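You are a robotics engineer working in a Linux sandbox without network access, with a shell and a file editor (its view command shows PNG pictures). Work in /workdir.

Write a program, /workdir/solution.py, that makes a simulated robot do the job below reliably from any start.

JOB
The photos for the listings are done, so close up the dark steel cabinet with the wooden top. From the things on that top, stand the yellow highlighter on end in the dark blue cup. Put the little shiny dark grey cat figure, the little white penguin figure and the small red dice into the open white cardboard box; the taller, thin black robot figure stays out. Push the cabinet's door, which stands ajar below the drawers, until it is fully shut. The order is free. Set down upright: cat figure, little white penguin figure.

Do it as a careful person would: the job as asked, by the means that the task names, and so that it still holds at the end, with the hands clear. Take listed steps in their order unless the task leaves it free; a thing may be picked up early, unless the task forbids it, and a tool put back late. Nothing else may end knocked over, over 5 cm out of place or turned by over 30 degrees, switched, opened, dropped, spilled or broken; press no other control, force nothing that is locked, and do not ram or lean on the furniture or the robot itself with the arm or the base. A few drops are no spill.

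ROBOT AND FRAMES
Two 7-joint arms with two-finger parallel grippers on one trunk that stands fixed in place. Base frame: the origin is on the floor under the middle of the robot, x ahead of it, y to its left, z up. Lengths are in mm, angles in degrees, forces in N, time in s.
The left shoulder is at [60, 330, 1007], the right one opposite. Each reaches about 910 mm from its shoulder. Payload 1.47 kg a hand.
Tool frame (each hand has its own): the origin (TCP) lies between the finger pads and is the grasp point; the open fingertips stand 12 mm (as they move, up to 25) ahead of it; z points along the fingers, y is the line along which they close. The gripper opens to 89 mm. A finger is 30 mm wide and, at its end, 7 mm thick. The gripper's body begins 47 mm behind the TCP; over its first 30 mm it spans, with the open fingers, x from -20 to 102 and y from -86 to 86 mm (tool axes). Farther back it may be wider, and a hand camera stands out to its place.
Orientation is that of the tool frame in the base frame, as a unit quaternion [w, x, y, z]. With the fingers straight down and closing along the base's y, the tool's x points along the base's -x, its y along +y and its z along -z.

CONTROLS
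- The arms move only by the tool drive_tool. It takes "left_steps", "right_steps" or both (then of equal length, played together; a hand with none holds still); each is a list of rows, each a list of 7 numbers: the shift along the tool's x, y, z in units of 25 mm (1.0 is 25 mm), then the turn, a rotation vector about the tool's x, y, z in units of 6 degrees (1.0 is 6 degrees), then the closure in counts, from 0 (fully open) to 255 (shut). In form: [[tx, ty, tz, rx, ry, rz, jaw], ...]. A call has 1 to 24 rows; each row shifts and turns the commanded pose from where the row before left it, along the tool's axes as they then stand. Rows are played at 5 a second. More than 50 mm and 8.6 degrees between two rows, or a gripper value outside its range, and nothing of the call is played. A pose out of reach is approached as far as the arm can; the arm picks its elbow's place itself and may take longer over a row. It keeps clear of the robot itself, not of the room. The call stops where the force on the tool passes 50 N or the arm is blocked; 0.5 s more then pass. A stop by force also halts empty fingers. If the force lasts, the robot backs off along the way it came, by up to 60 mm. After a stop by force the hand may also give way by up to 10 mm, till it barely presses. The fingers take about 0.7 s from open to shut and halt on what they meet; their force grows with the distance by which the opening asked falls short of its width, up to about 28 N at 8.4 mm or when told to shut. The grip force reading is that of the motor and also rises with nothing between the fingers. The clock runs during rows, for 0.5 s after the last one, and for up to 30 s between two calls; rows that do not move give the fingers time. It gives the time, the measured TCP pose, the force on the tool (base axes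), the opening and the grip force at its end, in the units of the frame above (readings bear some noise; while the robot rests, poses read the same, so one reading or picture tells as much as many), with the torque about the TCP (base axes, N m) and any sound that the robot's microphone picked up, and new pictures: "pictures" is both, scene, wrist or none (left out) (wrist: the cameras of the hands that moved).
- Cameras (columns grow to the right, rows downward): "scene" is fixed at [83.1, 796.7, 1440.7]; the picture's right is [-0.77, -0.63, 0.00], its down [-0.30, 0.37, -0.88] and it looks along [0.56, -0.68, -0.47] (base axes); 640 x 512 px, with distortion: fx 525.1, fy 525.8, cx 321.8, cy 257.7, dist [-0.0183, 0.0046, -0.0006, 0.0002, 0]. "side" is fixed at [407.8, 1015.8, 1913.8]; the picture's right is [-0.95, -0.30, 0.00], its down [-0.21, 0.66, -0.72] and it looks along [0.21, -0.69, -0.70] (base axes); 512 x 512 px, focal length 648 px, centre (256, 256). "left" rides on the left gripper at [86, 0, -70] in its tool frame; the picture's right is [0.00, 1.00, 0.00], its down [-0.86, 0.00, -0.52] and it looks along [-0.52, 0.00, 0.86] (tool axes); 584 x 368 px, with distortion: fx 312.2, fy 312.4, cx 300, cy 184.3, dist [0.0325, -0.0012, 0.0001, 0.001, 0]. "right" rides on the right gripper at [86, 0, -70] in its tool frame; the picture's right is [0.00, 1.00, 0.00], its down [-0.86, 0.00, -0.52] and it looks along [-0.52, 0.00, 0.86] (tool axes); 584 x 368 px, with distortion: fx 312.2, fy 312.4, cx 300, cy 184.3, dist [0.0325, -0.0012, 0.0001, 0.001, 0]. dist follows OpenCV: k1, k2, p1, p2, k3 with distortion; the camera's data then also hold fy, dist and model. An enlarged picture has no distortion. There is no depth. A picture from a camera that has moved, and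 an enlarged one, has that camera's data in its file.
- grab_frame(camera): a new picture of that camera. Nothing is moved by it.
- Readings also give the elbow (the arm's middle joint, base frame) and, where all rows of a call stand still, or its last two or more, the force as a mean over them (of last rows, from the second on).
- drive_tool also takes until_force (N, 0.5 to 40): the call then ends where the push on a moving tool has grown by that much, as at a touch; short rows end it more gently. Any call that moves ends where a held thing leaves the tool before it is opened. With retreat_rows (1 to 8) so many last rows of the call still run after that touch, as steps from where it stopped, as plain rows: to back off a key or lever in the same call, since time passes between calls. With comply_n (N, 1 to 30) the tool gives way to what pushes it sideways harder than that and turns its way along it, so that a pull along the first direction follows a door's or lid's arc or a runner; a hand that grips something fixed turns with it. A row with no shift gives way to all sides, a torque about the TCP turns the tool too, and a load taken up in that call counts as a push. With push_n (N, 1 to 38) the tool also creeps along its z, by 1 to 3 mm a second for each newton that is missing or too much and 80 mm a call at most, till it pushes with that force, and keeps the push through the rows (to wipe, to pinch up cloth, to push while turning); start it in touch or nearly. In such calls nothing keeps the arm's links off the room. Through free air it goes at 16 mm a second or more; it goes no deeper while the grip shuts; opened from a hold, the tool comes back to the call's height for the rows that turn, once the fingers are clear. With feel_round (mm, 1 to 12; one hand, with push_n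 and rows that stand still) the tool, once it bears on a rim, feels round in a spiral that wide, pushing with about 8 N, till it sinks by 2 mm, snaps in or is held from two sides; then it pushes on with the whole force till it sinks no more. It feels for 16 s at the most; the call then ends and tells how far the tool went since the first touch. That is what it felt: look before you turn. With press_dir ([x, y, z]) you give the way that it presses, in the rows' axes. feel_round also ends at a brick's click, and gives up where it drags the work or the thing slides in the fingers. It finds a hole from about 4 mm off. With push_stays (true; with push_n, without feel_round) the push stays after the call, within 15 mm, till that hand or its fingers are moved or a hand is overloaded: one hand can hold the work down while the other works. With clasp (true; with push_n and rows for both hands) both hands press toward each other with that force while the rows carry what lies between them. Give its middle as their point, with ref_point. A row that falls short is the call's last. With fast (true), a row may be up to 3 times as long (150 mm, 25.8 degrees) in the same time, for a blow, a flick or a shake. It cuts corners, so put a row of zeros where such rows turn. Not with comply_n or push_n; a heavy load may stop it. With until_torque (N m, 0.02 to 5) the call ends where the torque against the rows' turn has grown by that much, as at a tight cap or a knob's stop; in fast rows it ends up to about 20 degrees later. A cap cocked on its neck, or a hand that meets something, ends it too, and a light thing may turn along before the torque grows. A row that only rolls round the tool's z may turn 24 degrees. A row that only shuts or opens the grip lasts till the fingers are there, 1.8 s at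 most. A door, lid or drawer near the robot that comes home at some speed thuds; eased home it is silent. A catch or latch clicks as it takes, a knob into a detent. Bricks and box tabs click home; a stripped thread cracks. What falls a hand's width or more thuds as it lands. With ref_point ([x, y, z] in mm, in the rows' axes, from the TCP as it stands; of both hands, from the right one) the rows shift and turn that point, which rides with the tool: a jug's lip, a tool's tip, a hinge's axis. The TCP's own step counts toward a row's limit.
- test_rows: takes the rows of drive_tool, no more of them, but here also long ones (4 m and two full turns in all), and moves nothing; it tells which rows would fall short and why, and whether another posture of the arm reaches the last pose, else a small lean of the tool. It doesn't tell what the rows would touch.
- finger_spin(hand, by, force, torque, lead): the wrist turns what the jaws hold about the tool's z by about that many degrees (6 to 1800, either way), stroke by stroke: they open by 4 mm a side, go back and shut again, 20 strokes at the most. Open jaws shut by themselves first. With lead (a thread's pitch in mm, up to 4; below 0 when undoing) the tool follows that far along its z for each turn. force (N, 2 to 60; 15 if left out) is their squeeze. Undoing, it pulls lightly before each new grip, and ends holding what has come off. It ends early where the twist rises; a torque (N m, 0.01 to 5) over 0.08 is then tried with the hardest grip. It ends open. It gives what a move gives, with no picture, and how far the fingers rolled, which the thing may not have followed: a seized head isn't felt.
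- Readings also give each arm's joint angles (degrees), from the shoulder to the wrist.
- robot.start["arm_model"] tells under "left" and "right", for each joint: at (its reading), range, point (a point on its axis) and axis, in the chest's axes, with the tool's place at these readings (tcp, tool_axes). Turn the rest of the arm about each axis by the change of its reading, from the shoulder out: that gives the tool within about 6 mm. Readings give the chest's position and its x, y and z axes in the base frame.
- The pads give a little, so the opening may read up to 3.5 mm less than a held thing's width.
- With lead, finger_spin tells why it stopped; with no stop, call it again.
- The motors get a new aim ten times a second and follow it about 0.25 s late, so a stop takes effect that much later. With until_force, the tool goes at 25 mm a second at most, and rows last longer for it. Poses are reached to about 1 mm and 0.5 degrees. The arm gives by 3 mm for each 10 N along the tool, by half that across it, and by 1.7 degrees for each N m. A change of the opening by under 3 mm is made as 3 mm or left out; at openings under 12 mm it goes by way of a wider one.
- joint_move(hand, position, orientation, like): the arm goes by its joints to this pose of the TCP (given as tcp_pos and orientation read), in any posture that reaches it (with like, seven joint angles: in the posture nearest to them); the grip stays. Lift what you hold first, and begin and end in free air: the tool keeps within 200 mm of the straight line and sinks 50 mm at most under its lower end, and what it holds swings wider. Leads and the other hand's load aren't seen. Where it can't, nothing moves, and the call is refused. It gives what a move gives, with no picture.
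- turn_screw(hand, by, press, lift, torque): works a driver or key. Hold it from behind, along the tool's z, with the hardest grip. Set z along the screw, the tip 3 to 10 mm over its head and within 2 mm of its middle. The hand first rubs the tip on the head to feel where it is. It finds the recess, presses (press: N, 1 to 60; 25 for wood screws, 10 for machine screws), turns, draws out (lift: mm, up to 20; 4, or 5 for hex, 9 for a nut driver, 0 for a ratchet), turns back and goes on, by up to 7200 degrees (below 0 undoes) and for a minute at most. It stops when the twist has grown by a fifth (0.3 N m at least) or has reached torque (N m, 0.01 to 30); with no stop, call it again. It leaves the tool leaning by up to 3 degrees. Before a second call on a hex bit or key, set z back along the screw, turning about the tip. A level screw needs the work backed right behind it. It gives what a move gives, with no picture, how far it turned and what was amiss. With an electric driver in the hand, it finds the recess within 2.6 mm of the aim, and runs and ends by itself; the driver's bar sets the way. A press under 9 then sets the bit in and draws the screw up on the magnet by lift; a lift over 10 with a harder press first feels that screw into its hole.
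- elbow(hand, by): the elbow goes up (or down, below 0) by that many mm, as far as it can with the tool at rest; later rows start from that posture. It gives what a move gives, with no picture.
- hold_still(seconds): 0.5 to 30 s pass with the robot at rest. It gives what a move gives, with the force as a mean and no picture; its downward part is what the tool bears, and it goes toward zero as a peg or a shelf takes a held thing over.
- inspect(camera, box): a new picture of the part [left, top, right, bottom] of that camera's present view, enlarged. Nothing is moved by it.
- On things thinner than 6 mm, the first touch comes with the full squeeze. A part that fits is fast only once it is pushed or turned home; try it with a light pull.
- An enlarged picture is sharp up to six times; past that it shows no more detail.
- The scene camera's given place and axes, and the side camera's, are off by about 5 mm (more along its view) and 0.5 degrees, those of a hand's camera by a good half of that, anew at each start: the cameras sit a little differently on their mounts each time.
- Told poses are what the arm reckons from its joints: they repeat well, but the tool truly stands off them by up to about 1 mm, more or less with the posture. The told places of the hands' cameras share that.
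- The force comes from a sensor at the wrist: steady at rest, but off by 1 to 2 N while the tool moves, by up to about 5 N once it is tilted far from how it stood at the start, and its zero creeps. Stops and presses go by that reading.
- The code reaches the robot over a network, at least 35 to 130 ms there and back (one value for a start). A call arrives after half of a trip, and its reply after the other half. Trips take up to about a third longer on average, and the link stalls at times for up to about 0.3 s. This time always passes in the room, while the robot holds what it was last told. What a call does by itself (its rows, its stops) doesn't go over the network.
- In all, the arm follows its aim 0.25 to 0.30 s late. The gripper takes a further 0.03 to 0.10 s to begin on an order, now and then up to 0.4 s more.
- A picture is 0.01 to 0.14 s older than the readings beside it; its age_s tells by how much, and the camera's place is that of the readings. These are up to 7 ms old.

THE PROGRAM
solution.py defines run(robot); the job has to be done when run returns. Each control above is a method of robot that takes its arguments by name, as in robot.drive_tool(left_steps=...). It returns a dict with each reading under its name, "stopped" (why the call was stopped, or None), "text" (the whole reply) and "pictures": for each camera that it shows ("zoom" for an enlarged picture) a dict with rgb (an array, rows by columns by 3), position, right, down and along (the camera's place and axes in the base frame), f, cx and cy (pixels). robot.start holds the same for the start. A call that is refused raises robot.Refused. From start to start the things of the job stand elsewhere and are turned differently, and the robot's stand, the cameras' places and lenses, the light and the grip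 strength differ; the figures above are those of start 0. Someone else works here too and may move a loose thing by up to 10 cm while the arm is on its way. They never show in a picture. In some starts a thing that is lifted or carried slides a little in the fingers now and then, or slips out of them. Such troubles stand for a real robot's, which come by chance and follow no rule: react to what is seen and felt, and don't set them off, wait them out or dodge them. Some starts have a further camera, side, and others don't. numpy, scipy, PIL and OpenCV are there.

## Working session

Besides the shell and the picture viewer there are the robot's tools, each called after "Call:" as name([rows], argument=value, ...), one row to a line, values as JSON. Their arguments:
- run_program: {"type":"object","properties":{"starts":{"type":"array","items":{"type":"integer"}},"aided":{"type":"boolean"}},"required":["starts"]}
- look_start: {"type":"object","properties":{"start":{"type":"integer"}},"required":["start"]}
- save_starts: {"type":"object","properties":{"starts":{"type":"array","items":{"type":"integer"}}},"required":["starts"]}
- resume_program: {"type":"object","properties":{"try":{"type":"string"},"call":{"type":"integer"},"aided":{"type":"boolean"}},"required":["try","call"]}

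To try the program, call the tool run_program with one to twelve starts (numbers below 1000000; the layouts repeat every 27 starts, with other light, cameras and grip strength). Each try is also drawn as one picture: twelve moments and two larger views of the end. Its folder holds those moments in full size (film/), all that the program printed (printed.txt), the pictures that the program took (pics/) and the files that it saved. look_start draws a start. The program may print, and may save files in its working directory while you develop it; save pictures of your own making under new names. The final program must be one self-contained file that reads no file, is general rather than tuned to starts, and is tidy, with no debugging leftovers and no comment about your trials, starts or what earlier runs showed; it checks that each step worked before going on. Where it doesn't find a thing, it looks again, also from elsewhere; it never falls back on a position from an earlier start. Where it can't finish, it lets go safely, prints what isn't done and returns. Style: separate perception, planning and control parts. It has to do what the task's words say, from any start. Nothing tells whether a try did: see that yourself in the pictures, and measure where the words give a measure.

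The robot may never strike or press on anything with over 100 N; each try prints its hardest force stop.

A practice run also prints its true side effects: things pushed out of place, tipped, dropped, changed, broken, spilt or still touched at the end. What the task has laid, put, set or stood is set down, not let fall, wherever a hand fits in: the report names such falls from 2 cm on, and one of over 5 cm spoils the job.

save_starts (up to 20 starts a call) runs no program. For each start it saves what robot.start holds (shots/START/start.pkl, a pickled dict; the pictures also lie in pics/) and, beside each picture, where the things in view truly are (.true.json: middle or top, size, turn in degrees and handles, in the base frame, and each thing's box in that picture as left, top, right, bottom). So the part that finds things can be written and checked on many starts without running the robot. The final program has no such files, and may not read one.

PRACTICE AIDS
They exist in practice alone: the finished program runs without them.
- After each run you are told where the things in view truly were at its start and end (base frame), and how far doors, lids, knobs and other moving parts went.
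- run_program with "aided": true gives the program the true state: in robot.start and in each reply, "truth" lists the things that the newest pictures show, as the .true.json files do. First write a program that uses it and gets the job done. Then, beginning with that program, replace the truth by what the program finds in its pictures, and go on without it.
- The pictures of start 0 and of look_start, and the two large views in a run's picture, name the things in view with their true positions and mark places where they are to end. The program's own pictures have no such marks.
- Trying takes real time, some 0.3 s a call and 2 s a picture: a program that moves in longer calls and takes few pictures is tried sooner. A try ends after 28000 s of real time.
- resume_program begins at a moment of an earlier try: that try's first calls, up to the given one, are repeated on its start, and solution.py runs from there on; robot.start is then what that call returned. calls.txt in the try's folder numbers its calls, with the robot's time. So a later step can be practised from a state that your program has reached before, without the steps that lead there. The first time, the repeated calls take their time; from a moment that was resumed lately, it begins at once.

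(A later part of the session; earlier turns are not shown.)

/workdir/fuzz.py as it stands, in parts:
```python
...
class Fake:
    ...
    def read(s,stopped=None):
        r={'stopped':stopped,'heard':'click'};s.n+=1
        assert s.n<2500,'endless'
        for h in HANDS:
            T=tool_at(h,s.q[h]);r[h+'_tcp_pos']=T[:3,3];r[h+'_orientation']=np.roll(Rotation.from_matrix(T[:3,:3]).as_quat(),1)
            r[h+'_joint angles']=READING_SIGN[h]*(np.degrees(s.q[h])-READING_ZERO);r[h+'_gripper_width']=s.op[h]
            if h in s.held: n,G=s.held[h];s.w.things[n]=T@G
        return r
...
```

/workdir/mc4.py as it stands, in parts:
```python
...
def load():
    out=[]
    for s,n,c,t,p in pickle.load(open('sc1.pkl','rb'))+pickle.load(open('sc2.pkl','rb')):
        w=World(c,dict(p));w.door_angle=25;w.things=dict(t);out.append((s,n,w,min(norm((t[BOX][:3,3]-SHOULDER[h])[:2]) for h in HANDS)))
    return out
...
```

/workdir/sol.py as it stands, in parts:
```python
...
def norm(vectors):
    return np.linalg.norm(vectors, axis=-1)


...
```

View /workdir/runs/039_start401/film.png

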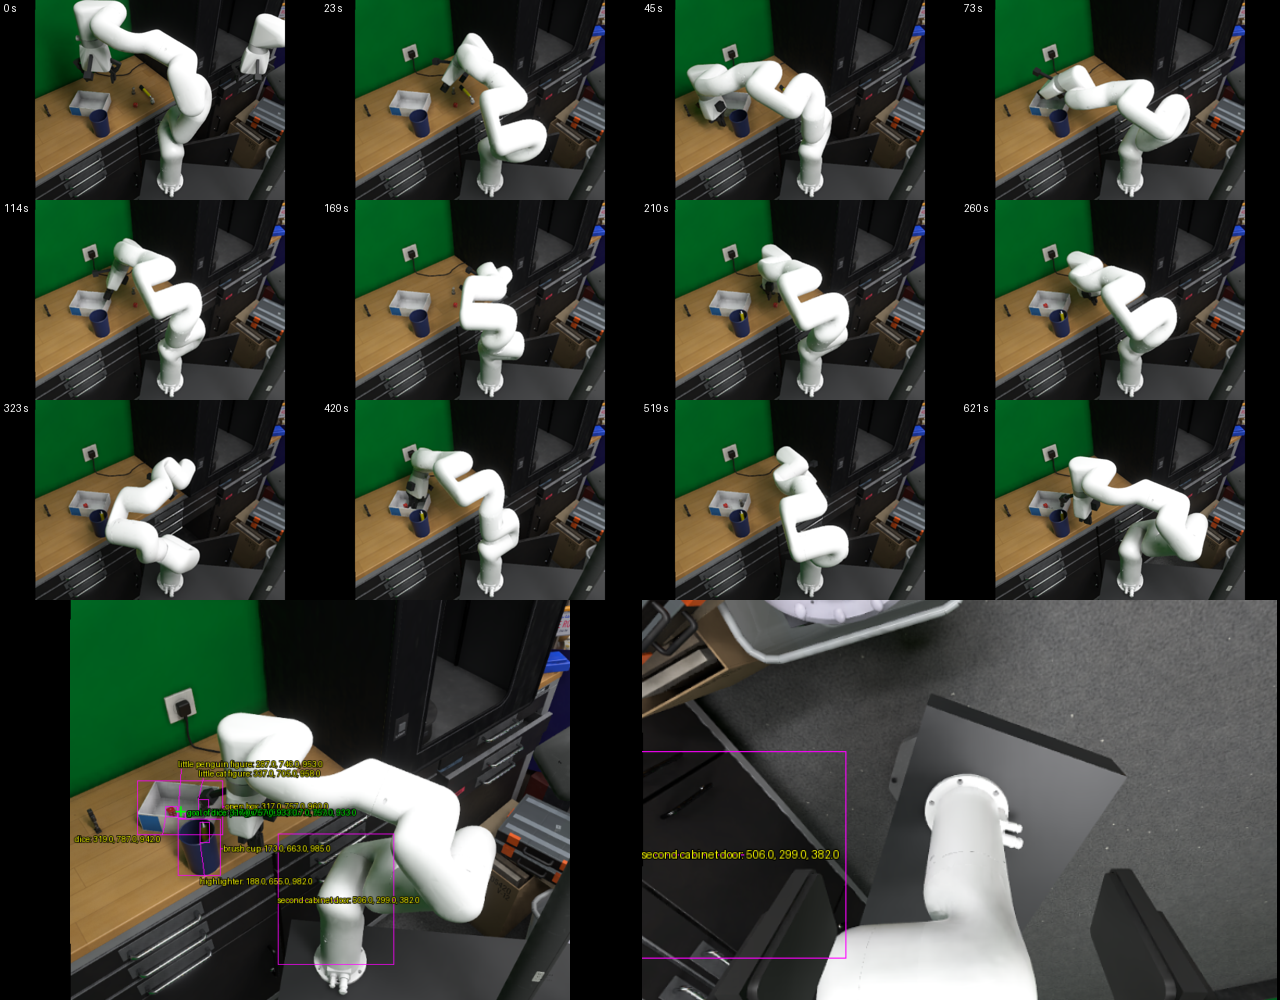

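Call:
run_program(starts=[417,418,419,420,421,422,423,424,425,426,427,428])

```text
start 417: the program ran to its end; ended at 428 s after 280 calls; force stops 0; side effects: none; picture: runs/040_start417/film.png
truly, at the start (base frame, mm): highlighter middle [529.0, -134.0, 937.0], turned -110.0 degrees; pen cup top [657.0, -106.0, 934.0], turned 139.0 degrees; little cat figure middle [802.0, -309.0, 955.0], turned 14.0 degrees; open white box top [841.0, 42.0, 933.0], turned 48.0 degrees; little penguin figure middle [555.0, -337.0, 950.0], turned -131.0 degrees; dice middle [714.0, 38.0, 939.0], turned 21.0 degrees; second cabinet door middle [384.0, -371.0, 382.0], turned to 25.0 degrees (shut 0.0, open 110.0); light tent button middle [447.0, -435.0, 1130.0], slid to -0.0 (shut 0.0, open 2.0); brush cup middle [657.0, -106.0, 985.0], turned 139.0 degrees
truly, at the end (base frame, mm): highlighter middle [655.0, -95.0, 980.0], turned -96.0 degrees; pen cup top [657.0, -106.0, 934.0], turned 139.0 degrees; little cat figure middle [807.0, 22.0, 958.0], turned 84.0 degrees; open white box top [841.0, 42.0, 933.0], turned 48.0 degrees; little penguin figure middle [866.0, 72.0, 953.0], turned -90.0 degrees; dice middle [852.0, 33.0, 942.0], turned 30.0 degrees; second cabinet door middle [519.0, -397.0, 382.0], turned to -0.0 degrees (shut 0.0, open 110.0); light tent button middle [447.0, -435.0, 1130.0], slid to -0.0 (shut 0.0, open 2.0)
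truly, parts that move: second cabinet door turns from 0 (shut) to 110 (open) degrees: 25 at the start, -0 to 25 on the way, -0 at the end; light tent button slides from 0 (shut) to 2 (open) mm: -0 at the start, -0 to -0 on the way, -0 at the end; turntable button slides from 0 (shut) to 2 (open) mm: -0 at the start, -0 to -0 on the way, -0 at the end; turntable plate turns from 0 (shut) to 360 (open) degrees: -0 at the start, -0 to -0 on the way, -0 at the end; third cabinet shallow drawer slides from 0 (shut) to 320 (open) mm: 0 at the start, 0 to 0 on the way, 0 at the end; second cabinet shallow drawer slides from 0 (shut) to 320 (open) mm: 0 at the start, 0 to 0 on the way, 0 at the end; second cabinet tool drawer slides from 0 (shut) to 320 (open) mm: 0 at the start, 0 to 0 on the way, 0 at the end; third cabinet tool drawer slides from 0 (shut) to 320 (open) mm: 0 at the start, 0 to 0 on the way, 0 at the end
All done.

start 418: the program ran to its end; ended at 424 s after 293 calls; force stops 0; side effects: none; picture: runs/040_start418/film.png
truly, at the start (base frame, mm): highlighter middle [726.0, -14.0, 937.0], turned 139.0 degrees; pen cup top [700.0, 242.0, 934.0], turned 137.0 degrees; little cat figure middle [760.0, -272.0, 955.0], turned -160.0 degrees; open white box top [921.0, 92.0, 933.0], turned -4.0 degrees; little penguin figure middle [706.0, -95.0, 950.0], turned 149.0 degrees; dice middle [704.0, 138.0, 939.0], turned -121.0 degrees; second cabinet door middle [434.0, -321.0, 382.0], turned to 25.0 degrees (shut 0.0, open 110.0); light tent button middle [497.0, -385.0, 1130.0], slid to -0.0 (shut 0.0, open 2.0)
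truly, at the end (base frame, mm): highlighter middle [699.0, 244.0, 983.0], turned 109.0 degrees; little cat figure middle [872.0, 109.0, 958.0], turned -49.0 degrees; open white box top [921.0, 92.0, 933.0], turned -4.0 degrees; little penguin figure middle [905.0, 119.0, 953.0], turned 176.0 degrees; dice middle [894.0, 78.0, 942.0], turned 165.0 degrees; second cabinet door middle [569.0, -346.0, 382.0], turned to -0.0 degrees (shut 0.0, open 110.0); light tent button middle [497.0, -385.0, 1130.0], slid to -0.0 (shut 0.0, open 2.0)
truly, parts that move: second cabinet door turns from 0 (shut) to 110 (open) degrees: 25 at the start, -0 to 25 on the way, -0 at the end; light tent button slides from 0 (shut) to 2 (open) mm: -0 at the start, -0 to -0 on the way, -0 at the end; turntable button slides from 0 (shut) to 2 (open) mm: -0 at the start, -0 to -0 on the way, -0 at the end; turntable plate turns from 0 (shut) to 360 (open) degrees: -0 at the start, -0 to -0 on the way, -0 at the end; third cabinet shallow drawer slides from 0 (shut) to 320 (open) mm: 0 at the start, 0 to 0 on the way, 0 at the end; second cabinet shallow drawer slides from 0 (shut) to 320 (open) mm: 0 at the start, 0 to 0 on the way, 0 at the end; third cabinet tool drawer slides from 0 (shut) to 320 (open) mm: 0 at the start, 0 to 0 on the way, 0 at the end; third cabinet lowest drawer slides from 0 (shut) to 320 (open) mm: 0 at the start, 0 to 0 on the way, 0 at the end
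All done.

start 419: the program ran to its end; ended at 369 s after 248 calls; force stops 0; side effects: none; picture: runs/040_start419/film.png
truly, at the start (base frame, mm): highlighter middle [653.0, 24.0, 937.0], turned 173.0 degrees; pen cup top [711.0, 342.0, 934.0], turned -98.0 degrees; little cat figure middle [856.0, -79.0, 955.0], turned -156.0 degrees; open white box top [908.0, 258.0, 933.0], turned 140.0 degrees; little penguin figure middle [720.0, 122.0, 950.0], turned -115.0 degrees; dice middle [861.0, 34.0, 939.0], turned 87.0 degrees; second cabinet door middle [484.0, -171.0, 382.0], turned to 25.0 degrees (shut 0.0, open 110.0); light tent button middle [547.0, -235.0, 1130.0], slid to -0.0 (shut 0.0, open 2.0); turntable button middle [610.0, -415.0, 988.0], slid to -0.0 (shut 0.0, open 2.0)
truly, at the end (base frame, mm): highlighter middle [712.0, 346.0, 983.0], turned 124.0 degrees; pen cup top [711.0, 342.0, 934.0], turned -98.0 degrees; little cat figure middle [869.0, 261.0, 958.0], turned -179.0 degrees; open white box top [908.0, 258.0, 933.0], turned 141.0 degrees; little penguin figure middle [908.0, 245.0, 953.0], turned -174.0 degrees; dice middle [907.0, 286.0, 942.0], turned 85.0 degrees; second cabinet door middle [619.0, -196.0, 382.0], turned to -0.0 degrees (shut 0.0, open 110.0)
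truly, parts that move: second cabinet door turns from 0 (shut) to 110 (open) degrees: 25 at the start, -0 to 25 on the way, -0 at the end; light tent button slides from 0 (shut) to 2 (open) mm: -0 at the start, -0 to -0 on the way, -0 at the end; turntable button slides from 0 (shut) to 2 (open) mm: -0 at the start, -0 to -0 on the way, -0 at the end; turntable plate turns from 0 (shut) to 360 (open) degrees: -0 at the start, -0 to -0 on the way, -0 at the end; third cabinet shallow drawer slides from 0 (shut) to 320 (open) mm: 0 at the start, 0 to 0 on the way, 0 at the end; second cabinet shallow drawer slides from 0 (shut) to 320 (open) mm: 0 at the start, 0 to 0 on the way, 0 at the end; second cabinet tool drawer slides from 0 (shut) to 320 (open) mm: 0 at the start, 0 to 0 on the way, 0 at the end; second cabinet lowest drawer slides from 0 (shut) to 320 (open) mm: 0 at the start, 0 to 0 on the way, 0 at the end
All done.

start 420: the program ran to its end; ended at 438 s after 280 calls; force stops 0; side effects: none; picture: runs/040_start420/film.png
truly, at the start (base frame, mm): highlighter middle [727.0, -379.0, 937.0], turned 157.0 degrees; pen cup top [636.0, 170.0, 934.0], turned -169.0 degrees; little cat figure middle [767.0, -168.0, 955.0], turned 114.0 degrees; open white box top [786.0, -6.0, 933.0], turned 96.0 degrees; little penguin figure middle [774.0, -270.0, 950.0], turned -70.0 degrees; dice middle [820.0, -207.0, 939.0], turned 2.0 degrees; second cabinet door middle [434.0, -421.0, 382.0], turned to 25.0 degrees (shut 0.0, open 110.0); light tent button middle [497.0, -485.0, 1130.0], slid to -0.0 (shut 0.0, open 2.0); brush cup middle [636.0, 170.0, 985.0], turned -169.0 degrees; open box middle [786.0, -6.0, 960.0], turned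 96.0 degrees
truly, at the end (base frame, mm): highlighter middle [636.0, 171.0, 983.0], turned 143.0 degrees; pen cup top [636.0, 168.0, 934.0], turned -168.0 degrees; little cat figure middle [772.0, 26.0, 958.0], turned 161.0 degrees; open white box top [786.0, -6.0, 933.0], turned 96.0 degrees; little penguin figure middle [772.0, -49.0, 953.0], turned -52.0 degrees; dice middle [792.0, -11.0, 942.0], turned 8.0 degrees; second cabinet door middle [569.0, -447.0, 382.0], turned to -0.0 degrees (shut 0.0, open 110.0); light tent button middle [497.0, -485.0, 1130.0], slid to -0.0 (shut 0.0, open 2.0)
truly, parts that move: second cabinet door turns from 0 (shut) to 110 (open) degrees: 25 at the start, -0 to 25 on the way, -0 at the end; light tent button slides from 0 (shut) to 2 (open) mm: -0 at the start, -0 to -0 on the way, -0 at the end; turntable button slides from 0 (shut) to 2 (open) mm: -0 at the start, -0 to -0 on the way, -0 at the end; third cabinet shallow drawer slides from 0 (shut) to 320 (open) mm: 0 at the start, 0 to 0 on the way, 0 at the end; turntable plate turns from 0 (shut) to 360 (open) degrees: -0 at the start, -0 to -0 on the way, -0 at the end; second cabinet shallow drawer slides from 0 (shut) to 320 (open) mm: 0 at the start, 0 to 0 on the way, 0 at the end; second cabinet tool drawer slides from 0 (shut) to 320 (open) mm: 0 at the start, 0 to 0 on the way, 0 at the end; second cabinet lowest drawer slides from 0 (shut) to 320 (open) mm: 0 at the start, 0 to 0 on the way, 0 at the end
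All done.

start 421: the program ran to its end; ended at 442 s after 290 calls; force stops 0; side effects: none; picture: runs/040_start421/film.png
truly, at the start (base frame, mm): highlighter middle [304.0, 577.0, 937.0], turned -156.0 degrees; pen cup top [208.0, 666.0, 934.0], turned 18.0 degrees; little cat figure middle [377.0, 545.0, 955.0], turned -2.0 degrees; open white box top [428.0, 835.0, 933.0], turned -43.0 degrees; little penguin figure middle [419.0, 577.0, 950.0], turned 28.0 degrees; dice middle [362.0, 769.0, 939.0], turned -159.0 degrees; second cabinet door middle [392.0, 222.0, 382.0], turned to 25.0 degrees (shut 0.0, open 110.0); light tent button middle [483.0, 221.0, 1130.0], slid to -0.0 (shut 0.0, open 2.0); turntable button middle [654.0, 138.0, 988.0], slid to -0.0 (shut 0.0, open 2.0)
truly, at the end (base frame, mm): highlighter middle [210.0, 649.0, 982.0], turned 93.0 degrees; pen cup top [208.0, 666.0, 934.0], turned 18.0 degrees; little cat figure middle [400.0, 847.0, 958.0], turned -88.0 degrees; open white box top [428.0, 835.0, 933.0], turned -43.0 degrees; little penguin figure middle [430.0, 810.0, 953.0], turned 80.0 degrees; dice middle [443.0, 850.0, 942.0], turned -171.0 degrees; second cabinet door middle [506.0, 299.0, 382.0], turned to -0.0 degrees (shut 0.0, open 110.0); brush cup middle [208.0, 666.0, 985.0], turned 18.0 degrees
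truly, parts that move: second cabinet door turns from 0 (shut) to 110 (open) degrees: 25 at the start, -0 to 25 on the way, -0 at the end; light tent button slides from 0 (shut) to 2 (open) mm: -0 at the start, -0 to -0 on the way, -0 at the end; turntable button slides from 0 (shut) to 2 (open) mm: -0 at the start, -0 to -0 on the way, -0 at the end; third cabinet shallow drawer slides from 0 (shut) to 320 (open) mm: 0 at the start, 0 to 0 on the way, 0 at the end; second cabinet shallow drawer slides from 0 (shut) to 320 (open) mm: 0 at the start, 0 to 0 on the way, 0 at the end; turntable plate turns from 0 (shut) to 360 (open) degrees: -0 at the start, -0 to -0 on the way, -0 at the end; second cabinet tool drawer slides from 0 (shut) to 320 (open) mm: 0 at the start, 0 to 0 on the way, 0 at the end; third cabinet tool drawer slides from 0 (shut) to 320 (open) mm: 0 at the start, 0 to 0 on the way, 0 at the end
All done.

start 422: the program ran to its end; ended at 373 s after 248 calls; force stops 0; side effects: none; picture: runs/040_start422/film.png
truly, at the start (base frame, mm): highlighter middle [771.0, 41.0, 937.0], turned -99.0 degrees; pen cup top [654.0, 305.0, 934.0], turned 110.0 degrees; little cat figure middle [694.0, 104.0, 955.0], turned -173.0 degrees; little penguin figure middle [690.0, -96.0, 950.0], turned 23.0 degrees; dice middle [759.0, 236.0, 939.0], turned -52.0 degrees; second cabinet door middle [484.0, -171.0, 382.0], turned to 25.0 degrees (shut 0.0, open 110.0); light tent button middle [547.0, -235.0, 1130.0], slid to -0.0 (shut 0.0, open 2.0)
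truly, at the end (base frame, mm): highlighter middle [659.0, 317.0, 981.0], turned -146.0 degrees; pen cup top [654.0, 305.0, 934.0], turned 110.0 degrees; little cat figure middle [925.0, 303.0, 958.0], turned -123.0 degrees; little penguin figure middle [884.0, 218.0, 953.0], turned 18.0 degrees; dice middle [912.0, 248.0, 942.0], turned -105.0 degrees; second cabinet door middle [619.0, -197.0, 382.0], turned to -0.0 degrees (shut 0.0, open 110.0)
truly, parts that move: second cabinet door turns from 0 (shut) to 110 (open) degrees: 25 at the start, -0 to 25 on the way, -0 at the end; light tent button slides from 0 (shut) to 2 (open) mm: -0 at the start, -0 to -0 on the way, -0 at the end; turntable plate turns from 0 (shut) to 360 (open) degrees: -0 at the start, -0 to -0 on the way, -0 at the end; third cabinet shallow drawer slides from 0 (shut) to 320 (open) mm: 0 at the start, 0 to 0 on the way, 0 at the end; second cabinet shallow drawer slides from 0 (shut) to 320 (open) mm: 0 at the start, 0 to 0 on the way, 0 at the end; second cabinet tool drawer slides from 0 (shut) to 320 (open) mm: 0 at the start, 0 to 0 on the way, 0 at the end; second cabinet lowest drawer slides from 0 (shut) to 320 (open) mm: 0 at the start, 0 to 0 on the way, 0 at the end; third cabinet tool drawer slides from 0 (shut) to 320 (open) mm: 0 at the start, 0 to 0 on the way, 0 at the end
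All done.

start 423: the program ran to its end; ended at 489 s after 323 calls; force stops 0; side effects: none; picture: runs/040_start423/film.png
truly, at the start (base frame, mm): highlighter middle [672.0, 119.0, 937.0], turned -58.0 degrees; pen cup top [698.0, 312.0, 934.0], turned -148.0 degrees; little cat figure middle [741.0, -86.0, 955.0], turned -37.0 degrees; open white box top [896.0, 154.0, 933.0], turned -87.0 degrees; little penguin figure middle [639.0, -243.0, 950.0], turned 36.0 degrees; dice middle [659.0, 37.0, 939.0], turned -14.0 degrees; second cabinet door middle [484.0, -271.0, 382.0], turned to 25.0 degrees (shut 0.0, open 110.0); light tent button middle [547.0, -335.0, 1130.0], slid to -0.0 (shut 0.0, open 2.0)
truly, at the end (base frame, mm): highlighter middle [704.0, 321.0, 981.0], turned -105.0 degrees; pen cup top [698.0, 312.0, 934.0], turned -148.0 degrees; little cat figure middle [881.0, 193.0, 958.0], turned -15.0 degrees; open white box top [896.0, 154.0, 933.0], turned -87.0 degrees; little penguin figure middle [897.0, 127.0, 953.0], turned 101.0 degrees; dice middle [914.0, 165.0, 942.0], turned 94.0 degrees; second cabinet door middle [619.0, -296.0, 382.0], turned to -0.0 degrees (shut 0.0, open 110.0)
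truly, parts that move: second cabinet door turns from 0 (shut) to 110 (open) degrees: 25 at the start, -0 to 25 on the way, -0 at the end; light tent button slides from 0 (shut) to 2 (open) mm: -0 at the start, -0 to -0 on the way, -0 at the end; third cabinet shallow drawer slides from 0 (shut) to 320 (open) mm: 0 at the start, 0 to 0 on the way, 0 at the end; third cabinet tool drawer slides from 0 (shut) to 320 (open) mm: 0 at the start, 0 to 0 on the way, 0 at the end; third cabinet lowest drawer slides from 0 (shut) to 320 (open) mm: 0 at the start, 0 to 0 on the way, 0 at the end; second cabinet shallow drawer slides from 0 (shut) to 320 (open) mm: 0 at the start, 0 to 0 on the way, 0 at the end; turntable plate turns from 0 (shut) to 360 (open) degrees: -0 at the start, -0 to -0 on the way, -0 at the end; second cabinet tool drawer slides from 0 (shut) to 320 (open) mm: 0 at the start, 0 to 0 on the way, 0 at the end
All done.

start 424: the program ran to its end; ended at 310 s after 212 calls; force stops 0; side effects: none; picture: runs/040_start424/film.png
truly, at the start (base frame, mm): highlighter middle [656.0, -45.0, 937.0], turned -57.0 degrees; pen cup top [746.0, 78.0, 934.0], turned 143.0 degrees; little cat figure middle [637.0, -190.0, 955.0], turned 102.0 degrees; open white box top [928.0, 239.0, 933.0], turned 159.0 degrees; little penguin figure middle [718.0, -100.0, 950.0], turned 67.0 degrees; dice middle [647.0, 260.0, 939.0], turned -170.0 degrees; second cabinet door middle [434.0, -221.0, 382.0], turned to 25.0 degrees (shut 0.0, open 110.0); light tent button middle [497.0, -285.0, 1130.0], slid to -0.0 (shut 0.0, open 2.0)
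truly, at the end (base frame, mm): highlighter middle [754.0, 90.0, 982.0], turned -103.0 degrees; pen cup top [746.0, 78.0, 934.0], turned 143.0 degrees; little cat figure middle [923.0, 228.0, 958.0], turned 154.0 degrees; open white box top [928.0, 239.0, 933.0], turned 159.0 degrees; little penguin figure middle [882.0, 235.0, 953.0], turned 72.0 degrees; dice middle [913.0, 267.0, 942.0], turned -90.0 degrees; second cabinet door middle [569.0, -247.0, 382.0], turned to -0.0 degrees (shut 0.0, open 110.0); light tent button middle [497.0, -285.0, 1130.0], slid to -0.0 (shut 0.0, open 2.0)
truly, parts that move: second cabinet door turns from 0 (shut) to 110 (open) degrees: 25 at the start, -0 to 25 on the way, -0 at the end; light tent button slides from 0 (shut) to 2 (open) mm: -0 at the start, -0 to -0 on the way, -0 at the end; turntable button slides from 0 (shut) to 2 (open) mm: -0 at the start, -0 to -0 on the way, -0 at the end; turntable plate turns from 0 (shut) to 360 (open) degrees: -0 at the start, -0 to -0 on the way, -0 at the end; third cabinet shallow drawer slides from 0 (shut) to 320 (open) mm: 0 at the start, 0 to 0 on the way, 0 at the end; second cabinet shallow drawer slides from 0 (shut) to 320 (open) mm: 0 at the start, 0 to 0 on the way, 0 at the end; second cabinet tool drawer slides from 0 (shut) to 320 (open) mm: 0 at the start, 0 to 0 on the way, 0 at the end; second cabinet lowest drawer slides from 0 (shut) to 320 (open) mm: 0 at the start, 0 to 0 on the way, 0 at the end
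All done.

start 425: the program ran to its end; ended at 396 s after 266 calls; force stops 0; side effects: none; picture: runs/040_start425/film.png
truly, at the start (base frame, mm): highlighter middle [564.0, 571.0, 937.0], turned 51.0 degrees; little cat figure middle [467.0, 479.0, 955.0], turned -52.0 degrees; open white box top [402.0, 830.0, 933.0], turned -45.0 degrees; little penguin figure middle [557.0, 454.0, 950.0], turned 97.0 degrees; dice middle [403.0, 683.0, 939.0], turned -38.0 degrees; second cabinet door middle [393.0, 222.0, 382.0], turned to 25.0 degrees (shut 0.0, open 110.0); brush cup middle [258.0, 650.0, 985.0], turned 146.0 degrees; turntable button middle [654.0, 138.0, 988.0], slid to -0.0 (shut 0.0, open 2.0)
truly, at the end (base frame, mm): highlighter middle [275.0, 642.0, 983.0], turned -159.0 degrees; little cat figure middle [360.0, 843.0, 958.0], turned -48.0 degrees; open white box top [402.0, 830.0, 933.0], turned -45.0 degrees; little penguin figure middle [393.0, 864.0, 953.0], turned -93.0 degrees; dice middle [421.0, 823.0, 942.0], turned -80.0 degrees; second cabinet door middle [506.0, 299.0, 382.0], turned to -0.0 degrees (shut 0.0, open 110.0); brush cup middle [258.0, 650.0, 985.0], turned 146.0 degrees
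truly, parts that move: second cabinet door turns from 0 (shut) to 110 (open) degrees: 25 at the start, -0 to 25 on the way, -0 at the end; turntable button slides from 0 (shut) to 2 (open) mm: -0 at the start, -0 to -0 on the way, -0 at the end; third cabinet shallow drawer slides from 0 (shut) to 320 (open) mm: 0 at the start, 0 to 0 on the way, 0 at the end; second cabinet shallow drawer slides from 0 (shut) to 320 (open) mm: 0 at the start, 0 to 0 on the way, 0 at the end; turntable plate turns from 0 (shut) to 360 (open) degrees: -0 at the start, -0 to -0 on the way, -0 at the end; second cabinet tool drawer slides from 0 (shut) to 320 (open) mm: 0 at the start, 0 to 0 on the way, 0 at the end; second cabinet lowest drawer slides from 0 (shut) to 320 (open) mm: 0 at the start, 0 to 0 on the way, 0 at the end; third cabinet tool drawer slides from 0 (shut) to 320 (open) mm: 0 at the start, 0 to 0 on the way, 0 at the end
All done.

start 426: the program ran to its end; ended at 405 s after 276 calls; force stops 0; side effects: none; picture: runs/040_start426/film.png
truly, at the start (base frame, mm): highlighter middle [605.0, -81.0, 937.0], turned 95.0 degrees; pen cup top [651.0, 163.0, 934.0], turned -88.0 degrees; little cat figure middle [569.0, -279.0, 955.0], turned 48.0 degrees; open white box top [906.0, 88.0, 933.0], turned -170.0 degrees; little penguin figure middle [648.0, -179.0, 950.0], turned 91.0 degrees; dice middle [833.0, -98.0, 939.0], turned -72.0 degrees; second cabinet door middle [434.0, -321.0, 382.0], turned to 25.0 degrees (shut 0.0, open 110.0); light tent button middle [497.0, -385.0, 1130.0], slid to -0.0 (shut 0.0, open 2.0)
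truly, at the end (base frame, mm): highlighter middle [652.0, 149.0, 983.0], turned -75.0 degrees; pen cup top [651.0, 163.0, 934.0], turned -88.0 degrees; little cat figure middle [899.0, 89.0, 958.0], turned 73.0 degrees; open white box top [906.0, 88.0, 933.0], turned -170.0 degrees; little penguin figure middle [874.0, 59.0, 953.0], turned 118.0 degrees; dice middle [865.0, 95.0, 942.0], turned -84.0 degrees; second cabinet door middle [569.0, -347.0, 382.0], turned to -0.0 degrees (shut 0.0, open 110.0)
truly, parts that move: second cabinet door turns from 0 (shut) to 110 (open) degrees: 25 at the start, -0 to 25 on the way, -0 at the end; light tent button slides from 0 (shut) to 2 (open) mm: -0 at the start, -0 to -0 on the way, -0 at the end; turntable button slides from 0 (shut) to 2 (open) mm: -0 at the start, -0 to -0 on the way, -0 at the end; third cabinet shallow drawer slides from 0 (shut) to 320 (open) mm: 0 at the start, 0 to 0 on the way, 0 at the end; second cabinet shallow drawer slides from 0 (shut) to 320 (open) mm: 0 at the start, 0 to 0 on the way, 0 at the end; third cabinet tool drawer slides from 0 (shut) to 320 (open) mm: 0 at the start, 0 to 0 on the way, 0 at the end; second cabinet tool drawer slides from 0 (shut) to 320 (open) mm: 0 at the start, 0 to 0 on the way, 0 at the end; third cabinet lowest drawer slides from 0 (shut) to 320 (open) mm: 0 at the start, 0 to 0 on the way, 0 at the end
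All done.

start 427: the program ran to its end; ended at 324 s after 219 calls; force stops 0; side effects: none; picture: runs/040_start427/film.png
truly, at the start (base frame, mm): highlighter middle [652.0, 41.0, 937.0], turned -27.0 degrees; little cat figure middle [853.0, 7.0, 955.0], turned 32.0 degrees; open white box top [927.0, 295.0, 933.0], turned 45.0 degrees; little penguin figure middle [779.0, 142.0, 950.0], turned 88.0 degrees; dice middle [741.0, 337.0, 939.0], turned -134.0 degrees; second cabinet door middle [434.0, -121.0, 382.0], turned to 25.0 degrees (shut 0.0, open 110.0); light tent button middle [497.0, -185.0, 1130.0], slid to -0.0 (shut 0.0, open 2.0); turntable button middle [560.0, -365.0, 988.0], slid to -0.0 (shut 0.0, open 2.0); turntable plate middle [655.0, -365.0, 1020.0], turned to -0.0 degrees (shut 0.0, open 360.0)
truly, at the end (base frame, mm): highlighter middle [690.0, 470.0, 981.0], turned -109.0 degrees; little cat figure middle [886.0, 285.0, 958.0], turned 96.0 degrees; open white box top [927.0, 295.0, 933.0], turned 45.0 degrees; little penguin figure middle [937.0, 306.0, 953.0], turned 92.0 degrees; dice middle [925.0, 262.0, 942.0], turned -164.0 degrees; second cabinet door middle [569.0, -147.0, 382.0], turned to -0.0 degrees (shut 0.0, open 110.0)
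truly, parts that move: second cabinet door turns from 0 (shut) to 110 (open) degrees: 25 at the start, -0 to 25 on the way, -0 at the end; light tent button slides from 0 (shut) to 2 (open) mm: -0 at the start, -0 to -0 on the way, -0 at the end; turntable button slides from 0 (shut) to 2 (open) mm: -0 at the start, -0 to -0 on the way, -0 at the end; turntable plate turns from 0 (shut) to 360 (open) degrees: -0 at the start, -0 to -0 on the way, -0 at the end; third cabinet shallow drawer slides from 0 (shut) to 320 (open) mm: 0 at the start, 0 to 0 on the way, 0 at the end; second cabinet shallow drawer slides from 0 (shut) to 320 (open) mm: 0 at the start, 0 to 0 on the way, 0 at the end; second cabinet tool drawer slides from 0 (shut) to 320 (open) mm: 0 at the start, 0 to 0 on the way, 0 at the end; second cabinet lowest drawer slides from 0 (shut) to 320 (open) mm: 0 at the start, 0 to 0 on the way, 0 at the end
All done.

start 428: the program ran to its end; ended at 580 s after 363 calls; force stops 0; side effects: none; picture: runs/040_start428/film.png
truly, at the start (base frame, mm): highlighter middle [463.0, 502.0, 937.0], turned 39.0 degrees; pen cup top [173.0, 663.0, 934.0], turned -120.0 degrees; little cat figure middle [450.0, 562.0, 955.0], turned -36.0 degrees; little penguin figure middle [384.0, 452.0, 950.0], turned -106.0 degrees; dice middle [353.0, 536.0, 939.0], turned 171.0 degrees; second cabinet door middle [392.0, 222.0, 382.0], turned to 25.0 degrees (shut 0.0, open 110.0); turntable button middle [654.0, 138.0, 988.0], slid to -0.0 (shut 0.0, open 2.0); brush cup middle [173.0, 663.0, 985.0], turned -120.0 degrees
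truly, at the end (base frame, mm): highlighter middle [184.0, 659.0, 981.0], turned 163.0 degrees; pen cup top [173.0, 663.0, 934.0], turned -120.0 degrees; little cat figure middle [327.0, 706.0, 958.0], turned 37.0 degrees; little penguin figure middle [297.0, 738.0, 953.0], turned -87.0 degrees; dice middle [337.0, 754.0, 942.0], turned 164.0 degrees; second cabinet door middle [506.0, 299.0, 382.0], turned to -0.0 degrees (shut 0.0, open 110.0); brush cup middle [173.0, 663.0, 985.0], turned -120.0 degrees; open box middle [318.0, 755.0, 960.0], turned -92.0 degrees
truly, parts that move: second cabinet door turns from 0 (shut) to 110 (open) degrees: 25 at the start, 0 to 25 on the way, -0 at the end; turntable button slides from 0 (shut) to 2 (open) mm: -0 at the start, -0 to -0 on the way, -0 at the end; third cabinet shallow drawer slides from 0 (shut) to 320 (open) mm: 0 at the start, 0 to 0 on the way, 0 at the end; second cabinet shallow drawer slides from 0 (shut) to 320 (open) mm: 0 at the start, 0 to 0 on the way, 0 at the end; third cabinet tool drawer slides from 0 (shut) to 320 (open) mm: 0 at the start, 0 to 0 on the way, 0 at the end; second cabinet tool drawer slides from 0 (shut) to 320 (open) mm: 0 at the start, 0 to 0 on the way, 0 at the end; turntable plate turns from 0 (shut) to 360 (open) degrees: -0 at the start, -0 to -0 on the way, -0 at the end; third cabinet lowest drawer slides from 0 (shut) to 320 (open) mm: 0 at the start, 0 to 0 on the way, 0 at the end
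All done.
```

```bash
cd /workdir && ls runs/040_start427/pics | tail -20 && tail -25 runs/040_start427/calls.txt | cut -c1-160 && cat runs/040_start427/pics/$(ls runs/040_start427/pics | grep json | tail -1) | head -30
```

```text
180_left.json
180_left.png
182_left.json
182_left.png
192_left.json
192_left.png
194_left.json
194_left.png
208_left.json
208_left.png
212_left.json
212_left.png
217_left.json
217_left.png
220_left.json
220_left.png
246_left.json
246_left.png
249_left.json
249_left.png
195 261.7 s drive_tool
196 267.1 s drive_tool
197 272.5 s drive_tool
198 276.6 s drive_tool
199 282.0 s drive_tool
200 285.8 s drive_tool
201 291.1 s drive_tool
202 294.4 s drive_tool
203 299.8 s drive_tool
204 304.0 s drive_tool
205 305.6 s joint_move
206 307.1 s joint_move
207 308.5 s joint_move
208 310.0 s joint_move
209 311.3 s joint_move
210 311.4 s grab_frame
211 312.9 s joint_move
212 314.2 s joint_move
213 314.3 s grab_frame
214 317.0 s joint_move
215 318.3 s joint_move
216 319.7 s joint_move
217 321.8 s joint_move
218 323.1 s joint_move
219 324.2 s joint_move
{"position": [362.0, -99.9, 1023.3], "right": [-0.8184, -0.5746, -0.0052], "down": [-0.5388, 0.7706, -0.3403], "along": [0.1996, -0.2757, -0.9403], "f": 312.2, "cx": 300.0, "cy": 184.3, "fy": 312.4, "dist": [0.0325, -0.0012, 0.0001, 0.001, 0], "model": "radial", "age_s": 0.031}
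```

```bash
cd /workdir && cat > t80.py <<'EOF'
"""Montage: per try, the last hand picture that looks into the box and the last that looks into the cup."""
import sys,glob,json,re,os,numpy as np,cv2,pickle
runs=sys.argv[2:]
def truth(start):
    out={}
    for f in glob.glob(f'shots/{start%27}/**/*.true.json',recursive=True):
        d=json.load(open(f)); d=d['things'] if isinstance(d,dict) and 'things' in d else d
        for t in d:
            c=t.get('centre',t.get('top',t.get('middle')))
            if t['name'] in('open box','open white box'): out['box']=np.array([c[0],c[1],945.]),t.get('yaw')
            if t['name'] in('pen cup','brush cup'): out['cup']=np.array([c[0],c[1],1010.]),0
    return out
tiles=[]
for r in runs:
  for d in sorted(glob.glob(f'runs/{r}_start*'),key=lambda s:int(s.split('start')[1])):
    s=int(d.split('start')[1]);T=truth(s)
    pics=sorted([p for p in glob.glob(d+'/pics/*.json') if 'left' in p or 'right' in p])
    row=[]
    for k,rad in(('box',95),('cup',70)):
        c=T[k][0];tile=np.zeros((200,200,3),np.uint8)
        for p in pics[::-1]:
            j=json.load(open(p));v=c-j['position'];x,y,z=v@j['right'],v@j['down'],v@j['along']
            if z>0 and np.linalg.norm(v)<340 and abs(x/z)<0.3 and abs(y/z)<0.36:
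                u=np.array([j['cx']+j['f']*x/z,j['cy']+j['f']*y/z]);w=j['f']*rad/z
                M=np.array([[100/w,0,100-u[0]*100/w],[0,100/w,100-u[1]*100/w]])
                tile=cv2.warpAffine(cv2.imread(p[:-4]+'png'),M,(200,200),flags=cv2.INTER_CUBIC)
                tile=(255*(tile/255.)**0.75).astype(np.uint8)
                cv2.putText(tile,f'{s} {os.path.basename(p)[:3]}',(2,14),0,0.5,(0,255,0),1);break
        row.append(tile)
    tiles.append(np.hstack(row))
while len(tiles)%3: tiles.append(tiles[0]*0)
cv2.imwrite(sys.argv[1],np.vstack([np.hstack(tiles[i:i+3]) for i in range(0,len(tiles),3)]))
EOF
python3 t80.py m80.png 039 040 && echo ok
```

```text
Traceback (most recent call last):
  File "/workdir/t80.py", line 20, in <module>
    c=T[k][0];tile=np.zeros((200,200,3),np.uint8)
      ~^^^
KeyError: 'box'
```

```bash
cd /workdir && ls shots | head -50 | tr '\n' ' '; ls shots/23 shots/23/* ; f=$(find shots/23 -name '*.true.json' | head -1); head -c 900 $f; grep -n "true.json" *.py | head
```

```text
0 1 10 11 12 13 14 15 16 17 18 19 2 20 21 22 23 24 25 26 27 28 29 3 30 31 32 33 34 35 36 37 38 39 4 5 6 7 8 9 shots/23/start.pkl

shots/23:
pics
start.pkl

shots/23/pics:
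000_left.json
000_left.png
000_left.true.json
000_right.json
000_right.png
000_right.true.json
000_scene.json
000_scene.png
000_scene.true.json
000_side.json
000_side.png
000_side.true.json
{"time_s": 0.0, "things": [{"name": "highlighter", "centre": [463.0, 502.0, 937.0], "size": [99.0, 22.0, 16.0], "yaw": 39.0, "tilt": 14, "foot_top_z": [927.0, 948.0], "box": [192, 266, 239, 275]}, {"name": "little cat figure", "centre": [450.0, 562.0, 955.0], "size": [23.0, 20.0, 50.0], "yaw": -36.0, "tilt": 0, "foot_top_z": [930.0, 980.0], "box": [196, 270, 205, 290]}, {"name": "open white box", "top": [318.0, 755.0, 933.0], "size": [140.0, 90.0], "yaw": -92.0}, {"name": "little penguin figure", "centre": [384.0, 452.0, 950.0], "size": [25.0, 17.0, 39.0], "yaw": -106.0, "tilt": 0, "foot_top_z": [930.0, 969.0], "box": [247, 263, 257, 279]}, {"name": "dice", "centre": [353.0, 536.0, 939.0], "size": [19.0, 19.0, 19.0], "yaw": 171.0, "tilt": 0, "foot_top_z": [930.0, 949.0], "box": [232, 290, 243, 302]}, {"name": "second cabinet door", "centre": [392.0, 222.0, 382.0], "handles": [[448.0, -44dev.py:8:        for f in glob.glob(f'/workdir/shots/{k}/pics/*.true.json'):
t80.py:6:    for f in glob.glob(f'shots/{start%27}/**/*.true.json',recursive=True):
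tab.py:4:    for f in glob.glob(f'shots/{s}/pics/*.true.json'):
```

```bash
cd /workdir && python3 - <<'EOF'
import re
s=open('t80.py').read()
s=s.replace("glob.glob(f'shots/{start%27}/**/*.true.json',recursive=True)","glob.glob(f'shots/{start%27}/pics/*.true.json')+glob.glob(f'shots/{start%27+27}/pics/*.true.json')")
open('t80.py','w').write(s)
import glob,json
for k in range(27):
    n=set()
    for f in glob.glob(f'shots/{k}/pics/*.true.json')+glob.glob(f'shots/{k+27}/pics/*.true.json'):
        n|={t['name'] for t in json.load(open(f))['things']}
    if not n&{'open box','open white box'}: print(k,'no box')
    if not n&{'pen cup','brush cup'}: print(k,'no cup')
EOF
```

```text
3 no cup
```

```bash
cd /workdir && python3 t80.py m80.png 039 040 && echo ok
```

```text
ok
```

View /workdir/m80.png

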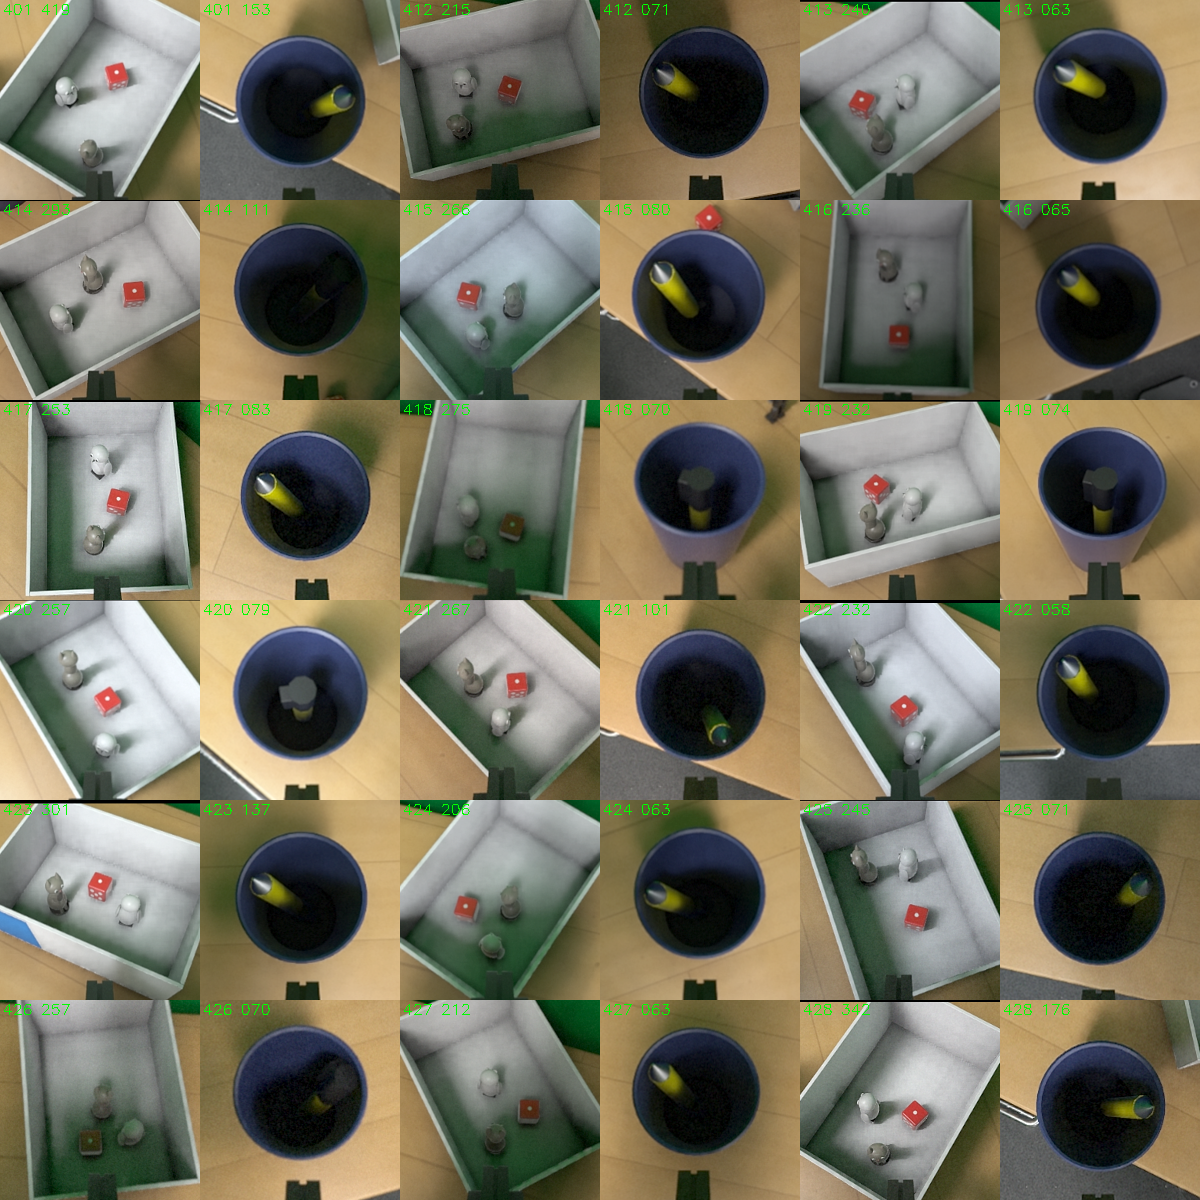

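```bash
cd /workdir && cmp solution.py final_c.py && echo same; grep -nE "open\(|pickle|imwrite|imread|truth|TODO|debug|trial|earlier run|start [0-9]|layout|np\.load|np\.save|import " solution.py; echo ---; grep -n "print(" solution.py; echo ---; sed -n 1,40p solution.py; grep -nE "^# =|^# -|^class " solution.py
```

```text
same
7:from collections import namedtuple
8:from copy import copy
9:from itertools import cycle, islice, product
11:import cv2
12:import numpy as np
13:from scipy.optimize import minimize
14:from scipy.sparse.csgraph import dijkstra
15:from scipy.spatial.transform import Rotation
---
2118:                print(f"Looking again, since {setback}")
2141:            print(f"No hand can bring the {name} into the {goal} from where it is")
2153:                print(f"Looking again, since {setback}")
2199:                print(f"Trying the door again, since {setback}")
2227:        print(f"Stopped, since {setback}")
2228:    print("Not done: " + "; ".join(job.undone()) if job.undone() else "All done.")
---
"""Clear the cabinet's top into the cup and the box, and push the cabinet's door shut.

Parts: models (sizes of the furniture, the things and the robot), perception (pictures to poses),
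planning (grasps, set-downs and free paths), control (robot calls) and the job itself.
Lengths are in mm, poses are 4x4 matrices in the base frame, joint angles are in radians.
"""
from collections import namedtuple
from copy import copy
from itertools import cycle, islice, product

import cv2
import numpy as np
from scipy.optimize import minimize
from scipy.sparse.csgraph import dijkstra
from scipy.spatial.transform import Rotation

# ======================================================================================
# MODELS
# ======================================================================================

HANDS = ("left", "right")
UP = np.array([0.0, 0.0, 1.0])


class Setback(Exception):
    """A step did not work out; the job looks again and plans anew."""


def shift(x=0.0, y=0.0, z=0.0):
    """Translation(s) as pose matrices; the arguments broadcast."""
    xyz = np.stack(np.broadcast_arrays(x, y, z), -1)
    pose = np.tile(np.eye(4), xyz.shape[:-1] + (1, 1))
    pose[..., :3, 3] = xyz
    return pose


def turn(axis, degrees):
    """Rotation(s) about the axis 'x', 'y' or 'z' as pose matrices."""
    angle = np.radians(degrees)
    i, j = {"x": (1, 2), "y": (2, 0), "z": (0, 1)}[axis]
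17:# ======================================================================================
19:# ======================================================================================
25:class Setback(Exception):
97:# ---- Furniture, in the cabinet's frame: origin under the door's hinge, x inward, y to the left.
122:# ---- Things. Their frames have z along their axis and the origin at their foot.
191:# ---- Robot: stand, joint chain (modified DH: twist sign, length, offset) and link shapes.
294:class World:
349:# ======================================================================================
351:# ======================================================================================
353:# ---- Pictures, and what their pixels say.
375:class View:
488:# ---- Fitting the models to the evidence.
498:class Search:
572:class Tracing(Search):
720:# ---- Keeping the world up to date.
745:class Eyes:
839:# ======================================================================================
841:# ======================================================================================
843:# ---- Kinematics, for whole batches of postures at once.
951:# ---- Obstacles: functions that give the distance of points (3, ...) from them.
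1032:class Space:
1099:# ---- Free paths in joint space.
1198:# ---- Grips and set-downs.
1557:# ---- Pushing things and the door, and places to look from.
1750:# ======================================================================================
1752:# ======================================================================================
1754:class Rig:
1866:# ======================================================================================
1868:# ======================================================================================
1870:class Drift(Setback):
1874:class Job:
```

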